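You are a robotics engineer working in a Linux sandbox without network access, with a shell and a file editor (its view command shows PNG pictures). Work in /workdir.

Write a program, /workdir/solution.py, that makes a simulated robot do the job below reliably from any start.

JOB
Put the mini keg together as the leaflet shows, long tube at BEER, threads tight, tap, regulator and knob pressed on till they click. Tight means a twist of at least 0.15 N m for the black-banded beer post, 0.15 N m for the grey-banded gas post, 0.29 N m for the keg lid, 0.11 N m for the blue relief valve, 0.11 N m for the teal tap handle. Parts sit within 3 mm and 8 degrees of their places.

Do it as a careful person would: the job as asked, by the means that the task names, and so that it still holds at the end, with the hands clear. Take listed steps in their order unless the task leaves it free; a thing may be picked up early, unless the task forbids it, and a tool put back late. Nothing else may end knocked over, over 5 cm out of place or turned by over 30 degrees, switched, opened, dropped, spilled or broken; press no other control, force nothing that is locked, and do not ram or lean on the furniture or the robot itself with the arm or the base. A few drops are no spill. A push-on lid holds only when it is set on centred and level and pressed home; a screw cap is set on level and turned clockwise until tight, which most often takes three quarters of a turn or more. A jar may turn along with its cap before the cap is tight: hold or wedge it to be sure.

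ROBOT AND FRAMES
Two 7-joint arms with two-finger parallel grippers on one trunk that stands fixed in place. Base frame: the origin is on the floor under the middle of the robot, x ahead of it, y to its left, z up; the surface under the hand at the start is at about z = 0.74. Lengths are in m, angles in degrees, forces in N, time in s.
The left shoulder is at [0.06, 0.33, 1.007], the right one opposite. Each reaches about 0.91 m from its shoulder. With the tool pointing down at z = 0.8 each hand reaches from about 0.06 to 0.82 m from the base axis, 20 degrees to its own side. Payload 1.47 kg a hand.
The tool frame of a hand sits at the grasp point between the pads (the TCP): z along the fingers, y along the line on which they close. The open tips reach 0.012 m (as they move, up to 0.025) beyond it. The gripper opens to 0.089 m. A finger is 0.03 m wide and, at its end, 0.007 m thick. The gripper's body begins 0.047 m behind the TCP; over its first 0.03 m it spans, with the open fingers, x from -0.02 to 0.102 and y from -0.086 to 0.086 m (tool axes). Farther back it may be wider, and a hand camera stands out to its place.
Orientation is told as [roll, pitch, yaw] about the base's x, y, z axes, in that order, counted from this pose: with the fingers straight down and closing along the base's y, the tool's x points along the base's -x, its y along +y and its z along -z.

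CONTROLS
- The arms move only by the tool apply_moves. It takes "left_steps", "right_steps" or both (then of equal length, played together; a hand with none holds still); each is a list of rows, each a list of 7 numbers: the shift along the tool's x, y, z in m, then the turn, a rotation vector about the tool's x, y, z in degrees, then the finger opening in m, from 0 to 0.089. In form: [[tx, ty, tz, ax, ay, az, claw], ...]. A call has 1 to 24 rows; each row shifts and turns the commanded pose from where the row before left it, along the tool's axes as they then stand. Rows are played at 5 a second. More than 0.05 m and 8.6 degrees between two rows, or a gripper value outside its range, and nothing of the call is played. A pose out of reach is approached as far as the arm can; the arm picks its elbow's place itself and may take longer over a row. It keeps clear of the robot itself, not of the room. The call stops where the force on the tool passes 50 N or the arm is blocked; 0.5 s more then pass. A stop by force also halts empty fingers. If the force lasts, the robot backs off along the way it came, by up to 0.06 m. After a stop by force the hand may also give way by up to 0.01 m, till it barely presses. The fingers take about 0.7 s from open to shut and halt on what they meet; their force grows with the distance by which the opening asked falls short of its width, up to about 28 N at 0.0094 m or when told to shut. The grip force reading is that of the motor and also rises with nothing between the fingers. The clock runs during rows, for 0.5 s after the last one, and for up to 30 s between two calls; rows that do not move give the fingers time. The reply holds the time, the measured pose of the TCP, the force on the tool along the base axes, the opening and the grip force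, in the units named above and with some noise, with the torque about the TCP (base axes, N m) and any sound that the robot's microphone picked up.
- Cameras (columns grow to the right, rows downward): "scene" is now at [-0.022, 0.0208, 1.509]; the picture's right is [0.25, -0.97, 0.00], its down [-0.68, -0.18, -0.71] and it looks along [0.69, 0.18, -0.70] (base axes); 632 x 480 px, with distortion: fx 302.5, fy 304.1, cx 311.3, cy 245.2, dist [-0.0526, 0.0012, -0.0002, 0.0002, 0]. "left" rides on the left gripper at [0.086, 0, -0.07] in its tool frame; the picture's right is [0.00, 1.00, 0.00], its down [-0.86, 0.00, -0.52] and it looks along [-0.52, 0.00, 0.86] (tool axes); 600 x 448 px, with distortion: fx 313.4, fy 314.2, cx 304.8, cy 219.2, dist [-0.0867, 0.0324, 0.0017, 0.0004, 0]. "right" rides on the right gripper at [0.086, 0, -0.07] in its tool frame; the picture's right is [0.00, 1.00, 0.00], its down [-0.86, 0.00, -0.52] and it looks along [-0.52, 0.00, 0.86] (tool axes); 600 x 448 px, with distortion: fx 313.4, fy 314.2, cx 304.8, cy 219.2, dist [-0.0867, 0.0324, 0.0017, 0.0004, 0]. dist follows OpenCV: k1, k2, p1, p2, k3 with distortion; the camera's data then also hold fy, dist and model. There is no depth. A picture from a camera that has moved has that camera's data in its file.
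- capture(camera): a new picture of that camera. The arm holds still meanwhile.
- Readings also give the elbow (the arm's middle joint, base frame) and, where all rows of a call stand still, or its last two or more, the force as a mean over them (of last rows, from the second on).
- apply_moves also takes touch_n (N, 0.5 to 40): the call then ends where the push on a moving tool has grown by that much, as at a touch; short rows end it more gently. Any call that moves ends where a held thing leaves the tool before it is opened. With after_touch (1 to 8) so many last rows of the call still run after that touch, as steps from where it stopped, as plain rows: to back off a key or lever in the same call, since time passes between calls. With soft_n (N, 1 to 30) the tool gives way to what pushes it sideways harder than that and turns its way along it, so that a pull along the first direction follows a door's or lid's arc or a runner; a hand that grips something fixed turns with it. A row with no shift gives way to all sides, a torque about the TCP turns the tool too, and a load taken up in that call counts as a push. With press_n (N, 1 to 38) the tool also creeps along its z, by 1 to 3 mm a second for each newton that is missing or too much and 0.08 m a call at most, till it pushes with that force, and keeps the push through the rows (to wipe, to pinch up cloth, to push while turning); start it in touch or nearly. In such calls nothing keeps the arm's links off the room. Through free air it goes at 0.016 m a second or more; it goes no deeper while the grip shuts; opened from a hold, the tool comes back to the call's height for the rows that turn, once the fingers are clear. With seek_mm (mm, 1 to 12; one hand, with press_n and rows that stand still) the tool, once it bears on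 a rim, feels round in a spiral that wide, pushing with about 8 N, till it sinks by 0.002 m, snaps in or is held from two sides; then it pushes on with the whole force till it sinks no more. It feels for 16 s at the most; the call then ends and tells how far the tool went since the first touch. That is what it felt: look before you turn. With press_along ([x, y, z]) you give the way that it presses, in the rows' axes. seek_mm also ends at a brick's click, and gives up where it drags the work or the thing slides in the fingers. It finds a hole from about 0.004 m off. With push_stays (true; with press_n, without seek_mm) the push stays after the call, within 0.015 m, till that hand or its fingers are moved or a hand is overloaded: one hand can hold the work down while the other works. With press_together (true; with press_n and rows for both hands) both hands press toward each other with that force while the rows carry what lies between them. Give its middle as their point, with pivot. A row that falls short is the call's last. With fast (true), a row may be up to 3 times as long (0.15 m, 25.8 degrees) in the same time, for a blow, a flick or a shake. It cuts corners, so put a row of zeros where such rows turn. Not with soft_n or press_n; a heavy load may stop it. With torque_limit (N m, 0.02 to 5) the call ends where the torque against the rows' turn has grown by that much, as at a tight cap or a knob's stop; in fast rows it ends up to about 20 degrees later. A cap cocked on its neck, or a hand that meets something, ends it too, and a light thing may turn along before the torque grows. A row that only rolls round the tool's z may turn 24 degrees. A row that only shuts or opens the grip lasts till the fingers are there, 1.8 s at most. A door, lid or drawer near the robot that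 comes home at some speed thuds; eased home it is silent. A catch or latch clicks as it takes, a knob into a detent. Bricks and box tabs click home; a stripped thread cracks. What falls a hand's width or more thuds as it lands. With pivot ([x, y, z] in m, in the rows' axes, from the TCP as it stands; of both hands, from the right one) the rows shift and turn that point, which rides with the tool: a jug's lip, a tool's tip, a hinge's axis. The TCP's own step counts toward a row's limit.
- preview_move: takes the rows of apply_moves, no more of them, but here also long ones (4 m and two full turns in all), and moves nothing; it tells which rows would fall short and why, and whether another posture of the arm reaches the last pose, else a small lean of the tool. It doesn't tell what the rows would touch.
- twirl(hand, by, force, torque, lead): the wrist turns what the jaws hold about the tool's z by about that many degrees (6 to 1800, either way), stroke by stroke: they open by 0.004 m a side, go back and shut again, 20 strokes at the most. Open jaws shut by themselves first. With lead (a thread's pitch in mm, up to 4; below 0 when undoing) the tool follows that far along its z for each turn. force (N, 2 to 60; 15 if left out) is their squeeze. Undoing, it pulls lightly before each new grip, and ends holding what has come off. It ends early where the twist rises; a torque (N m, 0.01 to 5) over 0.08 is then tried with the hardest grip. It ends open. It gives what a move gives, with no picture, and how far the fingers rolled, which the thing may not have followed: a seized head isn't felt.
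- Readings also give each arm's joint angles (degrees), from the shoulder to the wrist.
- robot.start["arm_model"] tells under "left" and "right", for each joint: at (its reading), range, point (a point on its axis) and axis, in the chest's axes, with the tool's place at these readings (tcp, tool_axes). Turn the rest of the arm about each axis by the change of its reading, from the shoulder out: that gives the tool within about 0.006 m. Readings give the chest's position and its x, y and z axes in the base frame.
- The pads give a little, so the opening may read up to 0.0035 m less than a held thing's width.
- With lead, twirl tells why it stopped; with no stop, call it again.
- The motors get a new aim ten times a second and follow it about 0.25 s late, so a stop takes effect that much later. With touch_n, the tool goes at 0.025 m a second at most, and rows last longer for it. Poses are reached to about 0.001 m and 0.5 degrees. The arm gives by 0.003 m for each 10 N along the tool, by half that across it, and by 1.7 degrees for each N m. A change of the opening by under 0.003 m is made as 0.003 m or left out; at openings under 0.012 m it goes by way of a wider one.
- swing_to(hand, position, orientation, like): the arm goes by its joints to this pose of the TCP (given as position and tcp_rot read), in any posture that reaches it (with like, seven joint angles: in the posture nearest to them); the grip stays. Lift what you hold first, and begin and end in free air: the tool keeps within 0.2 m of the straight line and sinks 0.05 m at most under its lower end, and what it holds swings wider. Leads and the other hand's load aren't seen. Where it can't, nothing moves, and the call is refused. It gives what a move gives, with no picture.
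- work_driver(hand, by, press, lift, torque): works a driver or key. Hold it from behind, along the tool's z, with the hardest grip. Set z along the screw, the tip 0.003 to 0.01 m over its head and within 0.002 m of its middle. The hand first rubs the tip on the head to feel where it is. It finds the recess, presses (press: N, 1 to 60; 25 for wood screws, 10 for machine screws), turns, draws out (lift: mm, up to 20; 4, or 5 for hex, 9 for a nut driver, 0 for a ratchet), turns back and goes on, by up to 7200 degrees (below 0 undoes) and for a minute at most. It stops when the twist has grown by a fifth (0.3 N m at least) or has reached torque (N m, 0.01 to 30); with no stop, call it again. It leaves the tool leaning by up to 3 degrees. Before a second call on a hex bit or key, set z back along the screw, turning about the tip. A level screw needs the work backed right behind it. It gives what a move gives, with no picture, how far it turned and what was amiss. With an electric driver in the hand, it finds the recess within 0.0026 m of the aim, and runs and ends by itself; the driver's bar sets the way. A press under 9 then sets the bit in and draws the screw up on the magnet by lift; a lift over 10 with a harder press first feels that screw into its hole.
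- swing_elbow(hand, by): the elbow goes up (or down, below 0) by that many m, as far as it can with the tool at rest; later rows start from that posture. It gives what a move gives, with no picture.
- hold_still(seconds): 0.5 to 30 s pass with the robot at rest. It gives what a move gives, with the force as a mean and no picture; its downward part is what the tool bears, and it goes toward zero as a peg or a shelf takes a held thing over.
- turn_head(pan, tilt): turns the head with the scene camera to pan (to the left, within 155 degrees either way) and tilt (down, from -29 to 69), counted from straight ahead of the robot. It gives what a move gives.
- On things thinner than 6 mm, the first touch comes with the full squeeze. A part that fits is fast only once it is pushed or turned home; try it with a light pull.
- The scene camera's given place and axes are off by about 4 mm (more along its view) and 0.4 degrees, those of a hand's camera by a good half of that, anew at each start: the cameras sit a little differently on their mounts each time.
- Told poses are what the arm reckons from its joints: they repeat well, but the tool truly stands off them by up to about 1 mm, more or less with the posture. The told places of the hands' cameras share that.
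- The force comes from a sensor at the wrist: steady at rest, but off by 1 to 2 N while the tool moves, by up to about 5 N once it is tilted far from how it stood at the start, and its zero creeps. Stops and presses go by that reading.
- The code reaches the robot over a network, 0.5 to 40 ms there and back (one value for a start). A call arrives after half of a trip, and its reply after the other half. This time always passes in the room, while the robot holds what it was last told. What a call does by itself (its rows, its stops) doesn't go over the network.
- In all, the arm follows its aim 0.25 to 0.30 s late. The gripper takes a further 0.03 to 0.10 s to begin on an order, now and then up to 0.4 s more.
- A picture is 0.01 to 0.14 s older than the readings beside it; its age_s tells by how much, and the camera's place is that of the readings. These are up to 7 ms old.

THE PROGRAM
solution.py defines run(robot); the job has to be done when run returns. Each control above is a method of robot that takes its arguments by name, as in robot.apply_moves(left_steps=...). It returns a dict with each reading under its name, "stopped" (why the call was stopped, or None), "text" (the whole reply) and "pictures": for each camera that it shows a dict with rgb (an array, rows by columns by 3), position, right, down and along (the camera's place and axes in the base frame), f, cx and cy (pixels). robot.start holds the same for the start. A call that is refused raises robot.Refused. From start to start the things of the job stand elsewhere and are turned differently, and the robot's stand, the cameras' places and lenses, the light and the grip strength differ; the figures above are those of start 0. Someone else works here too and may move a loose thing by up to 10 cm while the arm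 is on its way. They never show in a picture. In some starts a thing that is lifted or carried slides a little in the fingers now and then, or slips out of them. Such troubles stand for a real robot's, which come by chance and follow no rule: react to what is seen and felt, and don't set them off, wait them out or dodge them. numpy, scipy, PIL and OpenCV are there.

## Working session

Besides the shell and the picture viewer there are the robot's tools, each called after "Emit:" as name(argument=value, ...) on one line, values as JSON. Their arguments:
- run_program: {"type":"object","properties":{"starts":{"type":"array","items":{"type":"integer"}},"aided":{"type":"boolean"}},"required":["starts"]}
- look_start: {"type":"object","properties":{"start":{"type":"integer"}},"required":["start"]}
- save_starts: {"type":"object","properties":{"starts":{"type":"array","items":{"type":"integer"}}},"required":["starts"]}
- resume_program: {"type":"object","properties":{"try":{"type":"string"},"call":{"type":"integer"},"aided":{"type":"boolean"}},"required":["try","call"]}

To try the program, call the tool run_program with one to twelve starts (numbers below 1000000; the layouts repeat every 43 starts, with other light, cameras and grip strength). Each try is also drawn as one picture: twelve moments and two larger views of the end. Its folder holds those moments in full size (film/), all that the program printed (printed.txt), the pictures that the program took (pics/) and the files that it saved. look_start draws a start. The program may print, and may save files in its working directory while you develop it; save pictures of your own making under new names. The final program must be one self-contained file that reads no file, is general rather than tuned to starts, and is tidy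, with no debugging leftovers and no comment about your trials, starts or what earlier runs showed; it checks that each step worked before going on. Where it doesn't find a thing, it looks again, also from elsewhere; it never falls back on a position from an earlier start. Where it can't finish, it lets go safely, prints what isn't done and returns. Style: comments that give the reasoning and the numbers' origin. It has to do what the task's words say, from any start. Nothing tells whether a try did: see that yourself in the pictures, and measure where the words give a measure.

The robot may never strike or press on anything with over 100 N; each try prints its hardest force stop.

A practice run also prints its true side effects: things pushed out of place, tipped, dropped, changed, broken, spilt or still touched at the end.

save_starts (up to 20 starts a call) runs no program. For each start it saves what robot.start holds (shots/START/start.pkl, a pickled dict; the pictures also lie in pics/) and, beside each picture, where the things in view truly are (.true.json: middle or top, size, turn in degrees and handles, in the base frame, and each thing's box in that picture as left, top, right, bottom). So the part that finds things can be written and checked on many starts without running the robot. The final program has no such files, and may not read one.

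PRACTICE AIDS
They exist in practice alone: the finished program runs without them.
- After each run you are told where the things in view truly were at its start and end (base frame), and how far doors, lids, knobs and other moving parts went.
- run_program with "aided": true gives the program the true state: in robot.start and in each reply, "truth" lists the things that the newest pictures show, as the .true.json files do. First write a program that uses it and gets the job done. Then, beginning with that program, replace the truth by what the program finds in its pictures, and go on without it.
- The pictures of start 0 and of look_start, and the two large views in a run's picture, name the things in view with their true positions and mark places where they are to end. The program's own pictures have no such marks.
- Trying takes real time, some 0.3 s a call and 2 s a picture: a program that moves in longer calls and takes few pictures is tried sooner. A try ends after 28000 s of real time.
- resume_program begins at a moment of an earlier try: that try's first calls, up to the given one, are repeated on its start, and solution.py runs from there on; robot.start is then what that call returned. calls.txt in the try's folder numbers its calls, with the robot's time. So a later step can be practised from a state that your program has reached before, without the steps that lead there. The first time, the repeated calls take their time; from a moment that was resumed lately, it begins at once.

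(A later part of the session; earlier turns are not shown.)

View /workdir/tmp/a.png

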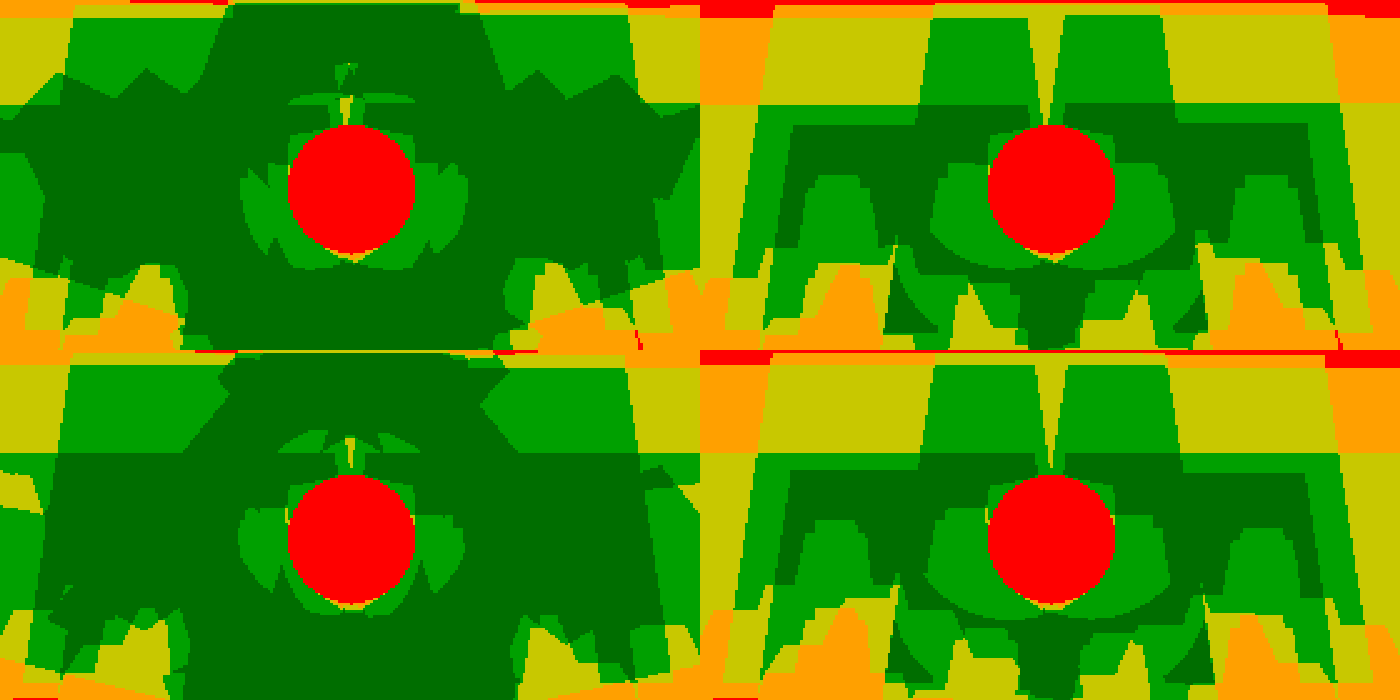

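```bash
cd /workdir; ls; wc -l src/*.py; cat tmp/build.sh; cat tmp/ed.py; ls runs | tail -20
```

```text
pics
runs
shots
solution.py
src
src_v24
src_v27
src_v28pre
src_v29
src_v31
src_v33
src_v34
src_v35
src_v36
src_v37
start0
tmp
    68 src/a_head.py
   141 src/b1_shape.py
   129 src/b2_steps.py
   156 src/b3_hand.py
   140 src/c_view.py
   391 src/d_fit.py
   227 src/e_arm.py
   283 src/f_plan.py
   578 src/g_job.py
   162 src/z_dev.py
  2275 total
#!/bin/sh
# usage: build.sh final | dev [True|False]
cd /workdir
if [ "$1" = final ]; then cat src/[a-y]*.py > solution.py; else (cat src/[a-z]*.py; echo "CHEAT=${2:-False}"; [ -n "$3" ] && cat $3) > solution.py; fi
python3 -c "import ast;ast.parse(open('solution.py').read())" && wc -l solution.py
def sub(f,a,b,cnt=1):
    f='/workdir/src/'+f; s=open(f).read(); assert a in s,(f,a); open(f,'w').write(s.replace(a,b,cnt))
def cut(f,a,b,new):
    """replace from the start of a up to the start of b"""
    f='/workdir/src/'+f; s=open(f).read(); i=s.index(a); j=s.index(b,i+1) if b else len(s); open(f,'w').write(s[:i]+new+s[j:])
037_start48
037_start49
037_start56
037_start64
038_start50
038_start51
038_start52
038_start54
038_start55
038_start57
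038_start58
038_start59
039_start61
039_start62
039_start63
039_start65
039_start66
039_start67
039_start68
039_start69
```

```bash
cd /workdir; cat src/a_head.py src/b1_shape.py src/b2_steps.py src/b3_hand.py
```

```text
"""Assembles the mini keg in the leaflet's order with two arms and their hand cameras.

Every part is a turned solid. It is found by matching its outline and paint in pictures, taken with a
grip that is planned round the other things, looked at again over its place, set down by touch, and
then screwed tight or pressed home. Lengths are in m, angles in degrees. The sizes of the keg and its
parts were measured on the kit; those of the robot come from its description.
"""
from collections import namedtuple
from contextlib import suppress
from functools import cached_property, lru_cache

import cv2
import numpy as np
from scipy.optimize import least_squares, linear_sum_assignment
from scipy.spatial.transform import Rotation

MM = 0.001
UP = np.array([0.0, 0.0, 1.0])
TABLE = 0.74


class Mishap(Exception):
    """A step did not go as planned; it is tried again after a new look."""


def wrap(angle):
    return (angle + 180.0) % 360.0 - 180.0


def unit(v):
    return v / np.maximum(np.linalg.norm(v, axis=-1, keepdims=True), 1e-12)


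def level(azimuth):
    """Horizontal unit vector(s) at an azimuth."""
    a = np.radians(azimuth)
    return np.stack([np.cos(a), np.sin(a), 0 * a], -1)


def level_frames(azimuths):
    """For each azimuth, the rows ahead, left and up."""
    return np.stack([level(azimuths), level(azimuths + 90), level(azimuths) * 0 + UP], 1)


def bearing(v):
    return np.degrees(np.arctan2(v[..., 1], v[..., 0]))


def at_height(point, z):
    return np.array([point[0], point[1], z])


def apart(a, b):
    """Horizontal distance."""
    return np.linalg.norm(a[..., :2] - b[..., :2], axis=-1)


def mesh(*lines):
    return np.stack(np.meshgrid(*lines, indexing="ij"), -1).reshape(-1, len(lines))


def around(span, step):
    return np.arange(-round(span / step), round(span / step) + 1) * step


def square_grid(span, step):
    """Horizontal offsets."""
    return mesh(around(span, step), around(span, step), [0.0])


# ---------------------------------------------------------------------------------------------- shapes

PAINTS = ["steel", "dark", "grey", "band", "white", "red", "blue", "teal", "yellow"]


class Shape:
    """A turned solid. Bands are (top, radius below, radius above, paint) in mm from the foot up;
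    bores are the radii of the openings in its foot and its top."""

    def __init__(self, bands, bores=(0, 0), ring=False):
        lows = [0] + [band[0] for band in bands[:-1]]
        self.bands = [(z * MM, top * MM, r0 * MM, r1 * MM, paint) for z, (top, r0, r1, paint) in zip(lows, bands)]
        self.bores = [r * MM for r in bores]
        self.ring = ring
        self.height = self.bands[-1][1]
        self.radius = max(max(band[2:4]) for band in self.bands)
        self.templates = {}

    def radius_at(self, z):
        heights = [h for band in self.bands for h in (band[0], band[1] - 1e-6)]
        return np.interp(z, heights, [r for band in self.bands for r in band[2:4]], left=0, right=0)

    def foot_height(self, lean):
        """How high its foot is over the surface that it rests on, leaning that far from upright."""
        sine, cosine = abs(np.sin(np.radians(lean))), np.cos(np.radians(lean))
        return max(max(r0 * sine - z0 * cosine, r1 * sine - z1 * cosine) for z0, z1, r0, r1, _ in self.bands)

    def skin(self, foot, axis):
        """Rings of points over the surface."""
        first = unit(np.cross(axis, level(90.0) if abs(axis[2]) > 0.5 else UP))
        ring = level(np.arange(0, 360, 30.0)) @ [first, np.cross(axis, first), axis]
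        return foot + np.vstack([ring * max(r0, r1) + axis * z for z0, z1, r0, r1, _ in self.bands
                                 for z in np.linspace(z0, z1, 2 + int((z1 - z0) / 0.03))])

    def in_sight(self, points, eye):
        """Marches from each point toward the eye and tells whether the solid is out of the way."""
        rays = points[:, None] + unit(eye - points)[:, None] * np.geomspace(0.7 * MM, 0.15, 24)[:, None]
        return (np.hypot(rays[..., 0], rays[..., 1]) > self.radius_at(rays[..., 2]) - 0.1 * MM).all(1)

    def outline(self, eye, spacing):
        """Points and tangents on the contours and rims seen from an eye in the shape's xz plane."""
        points, tangents = [], []

        def facing(z, r, slope, cosine):
            return eye[0] * cosine - r - slope * (eye[2] - z) > 0

        def rim(z, r, slopes=None):
            count = max(8, int(2 * np.pi * r / spacing))
            out = level((np.arange(count) + 0.5) * 360 / count)
            if slopes:  # a smooth joint shows only where the surface turns away there
                out = out[facing(z, r, slopes[0], out[:, 0]) != facing(z, r, slopes[1], out[:, 0])]
            points.append(out * r + UP * z)
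            tangents.append(np.cross(UP, out) * 2 * np.pi * r / count)

        below = None
        for z0, z1, r0, r1, paint in self.bands:
            slope, count = (r1 - r0) / (z1 - z0), min(14, max(1, round((z1 - z0) / spacing)))
            z = z0 + (np.arange(count) + 0.5) * (z1 - z0) / count
            cosine = (r0 + slope * (eye[2] - z0)) / max(eye[0], 1e-6)
            for side in (-1, 1) if abs(cosine) < 1 else ():
                out = level(side * np.degrees(np.arccos(cosine)))
                points.append(np.outer(r0 + slope * (z - z0), out) + np.outer(z, UP))
                tangents.append(np.tile((out * slope + UP) * (z1 - z0) / count, (count, 1)))
            step = below is not None and abs(below[0] - r0) > 0.4 * MM
            rim(z0, r0, (below[1], slope) if below and not step and below[2] == paint else None)
            if step:
                rim(z0, below[0])
            below = (r1, slope, paint)
        rim(self.height, below[0])
        for z, r in zip((0, self.height), self.bores):
            if r:
                rim(z, r)
        points, tangents = np.vstack(points), np.vstack(tangents)
        seen = self.in_sight(points, eye)
        return points[seen], tangents[seen]

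    def patches(self, eye, count):
        """Points spread evenly over what the eye sees of the surface, with normals and paints."""
        rings = []  # height, radius, normal's radial and axial part, area, paint
        inner = self.bores[0]
        rings += [] if self.ring or not inner else [(0, inner / 2, 0, -1, inner ** 2, "dark")]
        below = "dark"
        for z0, z1, r0, r1, paint in self.bands + [(self.height, self.height, self.bores[1], 0, None)]:
            for share in (0.3, 0.7):
                r = inner + share * (r0 - inner)
                rings.append((z0, r, 0, np.sign(inner - r0), r * abs(r0 - inner), paint if r0 > inner else below))
                if paint:
                    r = r0 + share * (r1 - r0)
                    rings.append((z0 + share * (z1 - z0), r, 1, (r0 - r1) / (z1 - z0), r * (z1 - z0), paint))
            inner, below = r1, paint
        if self.bores[1] and not self.ring:
            rings.append((self.height, self.bores[1] / 2, 0, 1, self.bores[1] ** 2, "dark"))
        out = level(np.arange(7.5, 360, 15.0))
        points = np.vstack([out * r + UP * z for z, r, *_ in rings])
        normals = np.vstack([(out * radial + UP * axial) * area for _, _, radial, axial, area, _ in rings])
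        paints = np.repeat([PAINTS.index(ring[5] or "dark") for ring in rings], len(out))
        shown = np.maximum((normals * unit(eye - points)).sum(1), 0) * self.in_sight(points, eye)
        picks = np.searchsorted(np.cumsum(shown), (np.arange(count) + 0.5) / count * shown.sum())
        return points[picks], unit(normals[picks]), paints[picks]

    def template(self, angle, distance, fine):
        """Outline and patches for an eye at this angle (degrees) off the axis and this distance from the middle."""
        key = (angle, distance, fine)
        if key not in self.templates:
            eye = UP * self.height / 2 + distance * np.array([np.sin(np.radians(angle)), 0, np.cos(np.radians(angle))])
            spacing = max(self.radius / 3, 3 * MM) / (2.5 if fine else 1)
            self.templates[key] = self.outline(eye, spacing) + self.patches(eye, 48 if fine else 20)
        return self.templates[key]


def tube_shape(length):
    return Shape([(length - 5, 3.8, 3.8, "steel"), (length, 7, 7, "steel")], (2.6, 2.6))


POST = Shape([(18, 12.9, 12.9, "steel"), (25, 10.8, 10.8, "band"), (37, 9.7, 9.7, "steel"), (40, 9.7, 8, "steel")], (7, 3))
SHAPES = {
    "long tube": tube_shape(145),
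    "short tube": tube_shape(39),
    "poppet": Shape([(8, 2.3, 2.3, "white"), (17, 6.4, 6.4, "steel"), (19, 6.2, 6.2, "white"), (25, 6.2, 3, "white")]),
    "gas post": POST,
    "beer post": POST,
    "gasket": Shape([(6, 29, 29, "red")], (24, 24), ring=True),
    "lid": Shape([(18, 29, 29, "steel")], (23, 4.2)),
    "valve": Shape([(6, 3.5, 3.5, "yellow"), (18, 10.5, 10.5, "blue"), (21, 10.5, 8, "blue")]),
    "tap": Shape([(14, 15.8, 15.8, "dark"), (31, 13.5, 13.5, "dark"), (50.8, 10.5, 10.5, "steel"),
                  (52.5, 10.5, 8.7, "steel"), (64, 3.7, 3.7, "steel")], (10, 0)),
    "regulator": Shape([(14, 15.9, 15.9, "grey"), (31.4, 13.4, 13.4, "grey"), (50, 13.7, 13.7, "steel"),
                        (52.3, 13.7, 12.3, "steel"), (63.5, 4, 4, "yellow")], (10, 0)),
    "handle": Shape([(10, 10.5, 10.5, "teal"), (45, 10.5, 13, "teal"), (51.5, 13, 12.3, "teal"), (55, 12.3, 7.5, "teal")],
                    (4.5, 0)),
    "knob": Shape([(10, 14, 14, "yellow"), (15, 14, 12.5, "yellow")], (3.7, 0)),
}
PORT = Shape([(12, 8, 8, "steel")], (0, 4.3))
NECK = Shape([(16, 23, 23, "steel")], (0, 19.7))
BARREL = Shape([(168, 102, 102, "steel")], (0, 97))
FLANGE = Shape([(12, 8, 8, "steel"), (17, 7, 7, "steel")], (0, 2.6))  # a port with its tube in
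# What sticks out sideways: its shape, how far from the axis it begins and at what height.
NOSES = {"tap": (Shape([(36, 4.2, 4.2, "steel")]), 11 * MM, 42 * MM),
         "regulator": (Shape([(11, 11, 11, "steel")]), 14 * MM, 41 * MM)}


# ---------------------------------------------------------------------------------------------- the job

DECK = 0.9  # the keg's top plate
STAND = 0.768  # top of the block that holds the long tube and the poppets
# Places across the keg, to the left of its neck as seen from the front, where the labels are.
BEER, MIDDLE, GAS = -0.068, 0.0, 0.068

# Heights of a part's foot: where it meets what takes it, where it comes to rest when set on, and where it ends.
# A thread has its pitch and the twist that the job asks for.
Step = namedtuple("Step", "kind site entry rest home fixing pitch twist", defaults=(None, 0, 0))
STEPS = [
    Step("long tube", BEER, 0.912, 0.772, 0.772),
    Step("short tube", GAS, 0.912, 0.878, 0.878),
    Step("poppet", BEER, 0.917, 0.909, 0.909),
    Step("poppet", GAS, 0.917, 0.909, 0.909),
    Step("gas post", GAS, 0.934, 0.9045, 0.900, "screw", 1.5 * MM, 0.15),
    Step("beer post", BEER, 0.934, 0.9045, 0.900, "screw", 1.5 * MM, 0.15),
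    Step("gasket", MIDDLE, 0.916, 0.915, 0.900),
    Step("lid", MIDDLE, 0.916, 0.913, 0.906, "screw", 3 * MM, 0.29),
    Step("valve", MIDDLE, 0.924, 0.922, 0.918, "screw", 1.1 * MM, 0.11),
    Step("tap", BEER, 0.940, 0.928, 0.927, "snap"),
    Step("regulator", GAS, 0.940, 0.928, 0.927, "snap"),
    Step("handle", BEER, 0.991, 0.9855, 0.979, "screw", 3 * MM, 0.11),
    Step("knob", GAS, 0.991, 0.980, 0.979, "snap"),
]

# How each part is taken, in mm: its width between the pads, and how high over its foot the fingers'
# lowest corner stays. That is as low as the place on the keg allows: the posts' fingers pass over the
# keg's rim, and the tubes hang by their flanges. The gasket is taken by its wall, so it stays round.
GRIPS = {"long tube": (14, 137), "short tube": (14, 31), "poppet": (12, 10), "gas post": (25, 10.5),
         "beer post": (25, 10.5), "gasket": (9.5, 2.7), "lid": (58, 2.5), "valve": (21, 7.5), "tap": (27, 18),
         "regulator": (28, 18), "handle": (26, 26), "knob": (28, 3)}
PINS = {"tap": (8, 53.5), "regulator": (7, 53.5)}
# The same for a part that lies. The fingers have to clear the table as it lies and as it stands; the regulator
# is taken across its gauge.
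LYING = {"long tube": (14, 121), "short tube": (14, 15), "poppet": (12.5, -2), "gas post": (25, 1.5), "beer post": (25, 1.5),
         "lid": (58, 1.5), "valve": (21, 1.5), "tap": (31.6, 1), "regulator": (38.7, 15), "handle": (25, 12), "knob": (28, 1.5)}
# An attitude is how far a part leans from upright, and how far its spout or gauge is then rolled up from its left.
# Those in which a fallen part comes to rest follow from its outline; the long tube can also lean on its stand,
# and the gasket on the keg's neck.
STANDING, HEADLONG = (0, 0), (180, 0)
STRAIGHT = np.cos(np.radians(16))  # a part that leans more counts as lying
FALLEN = {"long tube": [(89, 0), (103, 0), (77, 0)], "short tube": [(85, 0), HEADLONG], "poppet": [(90, 0), HEADLONG],
          "gas post": [(92, 0)], "beer post": [(92, 0)], "gasket": [(21, 0)], "lid": [(90, 0)],
          "valve": [(92, 0), (38, 0), (130, 0)], "tap": [(98, -8), (98, -172), (98, 90)],
          "regulator": [(93.5, -8), (93.5, -172), (73.5, -90)], "handle": [(87, 0)], "knob": [(90, 0), (115, 0)]}
STUBBY = ("lid", "valve", "knob")  # these look much the same on their heads
TOPPLERS = ("long tube", "short tube", "poppet")  # too slender to be stood up on the table
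IN_STAND = {"long tube": 0.748, "poppet": 0.760}  # height of the foot
WALL = 24.2 * MM  # from the gasket's middle to the middle between two flat pads on its wall


def resting(kind, places, attitude):
    """Feet, axes and noses of a part at rest. A place is the point of the surface under its middle, and the heading it leans toward."""
    shape, (lean, roll) = SHAPES[kind], np.radians(attitude)
    ahead, left = level(places[..., 3]), level(places[..., 3] + 90)
    feet = places[..., :3] - ahead * np.sin(lean) * shape.height / 2 + UP * shape.foot_height(attitude[0])
    axes = ahead * np.sin(lean) + UP * np.cos(lean)
    return feet, axes, left * np.cos(roll) + np.cross(axes, left) * np.sin(roll) if kind in NOSES else None


class Piece:
    """A part and how it stands: its foot, its axis toward the top, and which way its spout or gauge points."""

    def __init__(self, kind, foot, axis=UP, nose=None):
        self.kind, self.shape = kind, SHAPES[kind]
        self.foot, self.axis, self.nose = foot, axis, nose
        self.score = 1.0  # how well it was seen
        self.pallor = 0.0  # of a post's band

    @classmethod
    def at(cls, kind, place, attitude):
        return cls(kind, *resting(kind, place, attitude))

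    @property
    def middle(self):
        return self.foot + self.axis * self.shape.height / 2

    @property
    def upright(self):
        return self.axis[2] > STRAIGHT

    @property
    def lying(self):
        return abs(self.axis[2]) <= STRAIGHT

    @property
    def heading(self):
        return bearing(self.axis) if self.nose is None or self.lying else bearing(self.nose) - 90

    @property
    def lean(self):
        return np.degrees(np.arctan2(self.axis @ level(self.heading), self.axis[2]))

    @property
    def attitude(self):
        left = level(self.heading + 90)
        nose = left if self.nose is None else self.nose
        return self.lean, np.degrees(np.arctan2(nose @ np.cross(self.axis, left), nose @ left))

    @property
    def laid(self):
        """The attitude in which it can be laid on the table."""
        return self.attitude if abs(self.lean - 90) < 20 else FALLEN[self.kind][0]

    @property
    def place(self):
        return np.array([*self.middle[:2], self.foot[2] - self.shape.foot_height(self.lean), self.heading])

    def moved(self, turn, shift):
        return Piece(self.kind, turn @ self.foot + shift, turn @ self.axis, None if self.nose is None else turn @ self.nose)

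    def solids(self):
        """The turned solids that it is made of, each as shape, foot and axis."""
        yield self.shape, self.foot, self.axis
        if self.nose is not None:
            shape, out, height = NOSES[self.kind]
            yield shape, self.foot + self.axis * height + self.nose * out, self.nose

    def points(self):
        return np.vstack([shape.skin(foot, axis) for shape, foot, axis in self.solids()])

    def columns(self):
        """What it takes up, as columns from the table: the ends of a line, a radius round it, a top."""
        for shape, foot, axis in self.solids():
            top = foot + axis * shape.height
            yield [*foot[:2], *top[:2], shape.radius, max(foot[2], top[2]) + shape.radius * np.hypot(*axis[:2])]


# ---------------------------------------------------------------------------------------------- the hand
# A pose is x, y, z of the TCP, the heading of the side that bears the camera, and the tilt of the
# fingers from straight down toward that heading. So the fingers always close along a level line.

CAMERA = np.array([0.086, 0.0, -0.07])
CAMERA_AXES = np.array([[0, 1, 0], [-0.856, 0, -0.517], [-0.517, 0, 0.856]]).T  # right, down, along
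SHUT_TIP = np.array([0.015, 0.0, 0.0224])  # the middle of the shut fingers' front edge, as the camera sees it
REACH = 0.638  # of the 0.648 that upper arm and forearm span
WRIST = 163  # how far the last joint may be planned to turn
TILTS = (-35.5, 65.5)  # beyond these the camera or the box on the back comes lower than the finger tips


def tool_axes(heading, tilt):
    ahead, angle = level(heading), np.radians(tilt)[..., None]
    x, z = np.cos(angle) * ahead + np.sin(angle) * UP, np.sin(angle) * ahead - np.cos(angle) * UP
    return np.stack([x, np.cross(z, x), z], -1)


def axes_of(poses):
    return tool_axes(poses[..., 3], poses[..., 4])


def shifted(poses, shift):
    return poses + np.append(shift, [0, 0])


def tip_depth(gap):
    """How far the finger tips reach beyond the TCP: they ride on 55 mm links, 12 mm beyond it when open."""
    return np.sqrt(0.055 ** 2 - (gap / 2 - 0.009) ** 2) - 0.030


def finger_boxes(gap):
    """The fingers as boxes (low corner, high corner) in the tool frame, measured from the pad's face and tip."""
    boxes = []
    for half, inner, outer, back, front in ((15, 0, 7, 10, 0), (15, 0, 11, 38, 10), (14, 1, 22, 48, 38),
                                            (14, 3, 36, 59, 48), (10, 3, 49, 85, 59)):
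        box = np.array([[-half, inner, -back], [half, outer, -front]]) * MM + [0, gap / 2, tip_depth(gap)]
        boxes += [box, np.sort(box * [1, -1, 1], axis=0)]
    return boxes


# The gripper's body in two steps, the box on its back, the camera and its bracket, the round wrist as a cross.
BODY_BOXES = np.array([[[-23, -53, -85], [23, 53, -46]], [[-30, -50, -180], [30, 50, -85]],
                       [[-55, -16, -118], [-30, 16, -80]], [[76, -14, -97], [110, 14, -64]],
                       [[40, -6, -120], [76, 6, -96]], [[-39, -16, -290], [39, 16, -130]],
                       [[-28, -30, -290], [28, 30, -180]]]) * MM


def corners(box):
    return mesh(*box.T)


@lru_cache(None)
def hand_points(gap):
    """Points over the hand's surface, closer together than what it can meet there is wide: a part, or at the tips the keg's rim."""
    points = []
    for box in finger_boxes(gap) + list(BODY_BOXES):
        spacing = 0.006 if box[0, 2] > 0 else 0.016 if box[1, 2] > -0.07 else 0.028
        grid = mesh(*[np.linspace(low, high, 2 + int((high - low) / spacing)) for low, high in box.T])
        points.append(grid[((grid == box[0]) | (grid == box[1])).any(1)])
    return np.vstack(points)


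def clearance(points, columns):
    """For each set of points, the least distance to the columns; below 0 inside one."""
    least = np.full(len(points), 0.1)
    x, y, z = np.moveaxis(points.astype(np.float32), -1, 0)
    lowest = z.min(1)
    for x0, y0, x1, y1, radius, top in columns:
        near = np.flatnonzero(lowest < top + 0.04)
        dx, dy, run_x, run_y = x[near] - x0, y[near] - y0, x1 - x0, y1 - y0
        share = np.clip((dx * run_x + dy * run_y) / (run_x ** 2 + run_y ** 2 + 1e-9), 0, 1)
        beside, above = np.hypot(dx - share * run_x, dy - share * run_y) - radius, z[near] - top
        distance = np.hypot(beside.clip(0), above.clip(0)) + np.maximum(beside, above).clip(None, 0)
        least[near] = np.minimum(least[near], distance.min(1))
    return least


class Hold:
    """A part in the frame of a hand that takes it with this tilt. The part leans toward
    the hand's heading, and its spout or gauge is turned from that heading."""

    def __init__(self, kind, tilt, grip=None, turn=None, lean=0.0):
        shape, (self.width, self.lowest) = SHAPES[kind], np.multiply(grip or GRIPS[kind], MM)
        # Open, the pads leave 7 mm to each side. From the rise on, the tips are over the part and its foot shows.
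        self.opening = self.width + 0.014
        self.rise = max(0.035, shape.height - self.lowest + 0.015)
        self.clear = shape.height - self.lowest + 0.003  # the least rise that takes the tips off the part
        up, back = tool_axes(0.0, tilt).T @ UP, tool_axes(0.0, tilt + lean).T
        axis, nose = back @ UP, None if turn is None else back @ level(turn)
        if abs(axis @ up) > STRAIGHT:
            # A tilted pad takes the part near its lower corner: 15 mm over that, the axis is as far from its side as from its tip.
            way = -1 if tilt < 0 else 1
            ahead, corner = way * tool_axes(0.0, tilt)[0], np.array([-0.015 * way, WALL * shape.ring, tip_depth(self.width)])
            foot = corner + ahead * 0.015 * np.tan(np.radians(45 - abs(tilt))) - up * (self.lowest - shape.foot_height(lean))
        else:
            tips = mesh([-0.015, 0.015], [0], [tip_depth(self.width)])
            offset = (shape.radius_at(self.lowest + 0.02) - self.width / 2) * nose[1] if kind == "regulator" else 0
            foot = np.linalg.solve([axis, up, [0, 1, 0]], [(tips @ axis).min() - self.lowest,
                                                           (tips @ up).min() - shape.radius / 6 + shape.foot_height(lean), offset])
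        self.piece = Piece(kind, foot, axis, nose)
        # Once a tap that lay is stood up, its spout is over a finger, which has to back out before it rises.
        self.retreat = 0.045 if kind == "tap" and lean and abs(nose[1]) > 0.7 else 0

    @property
    def tilt(self):
        """The hand's tilt at which the part is upright."""
        return np.degrees(np.arctan2(self.piece.axis[0], -self.piece.axis[2]))

    def heading(self, nose):
        """The hand's heading at which the upright part's nose points that way."""
        return bearing(nose) - bearing(tool_axes(0.0, self.tilt) @ self.piece.nose)

    def poses(self, feet, headings, leans=0.0):
        """The hand's poses that put the part on these feet."""
        tilts = wrap(np.full(len(headings), self.tilt) - leans)
        return np.column_stack([feet - tool_axes(headings, tilts) @ self.piece.foot, headings, tilts])

    def choices(self, piece):
        """All poses of the hand in which the held part is where that one is."""
        if piece.lying:
            return self.poses(piece.foot, piece.heading + np.array([0, 180.0]), piece.lean * np.array([1, -1]))
        headings = np.arange(0, 360, 7.5) if self.piece.nose is None else np.array([self.heading(piece.nose)])
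        return self.poses(piece.foot, headings, piece.lean)

    def draw_in(self, piece):
        """The pads draw the part to their middle; along them it stays where it was seen."""
        self.piece = Piece(piece.kind, np.array([piece.foot[0], self.piece.foot[1], piece.foot[2]]), unit(piece.axis * [1, 0, 1]), piece.nose)
        return self.piece


class Clutch(Hold):
    """A hold from any side, round that share of the part's length, or on a leaning gasket's high wall. The
    part turns in it as it will and may have any width, so it only serves to get the part out into the open."""
    tilt = 0.0

    def __init__(self, piece, tilt, skew, share):
        super().__init__(piece.kind, tilt, (GRIPS[piece.kind][0], 1.2))
        axes, self.tilt, self.skew, self.width = tool_axes(piece.heading + skew, tilt), tilt, skew, None
        if piece.shape.ring and piece.lying:
            under = piece.foot + WALL * np.cross(piece.axis, level(piece.heading + 90))
        else:
            under = at_height(piece.foot + piece.axis * share * piece.shape.height, piece.place[2])
            ahead, aside, _ = level_frames(np.array([piece.heading + skew]))[0] @ (piece.points() - under).T
            right, left = np.percentile(aside[abs(ahead) < 0.03], [0, 100])
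            under += level(piece.heading + skew + 90) * (left + right) / 2
            self.opening, self.rise = left - right + 0.01, 2 * piece.shape.radius + 0.02
        self.piece = piece.moved(axes.T, self.piece.foot * [1, 0, 1] - axes.T @ under)

    def choices(self, piece):
        return self.poses(piece.foot, np.array([piece.heading + self.skew]))

    def draw_in(self, piece):
        return self.piece
```

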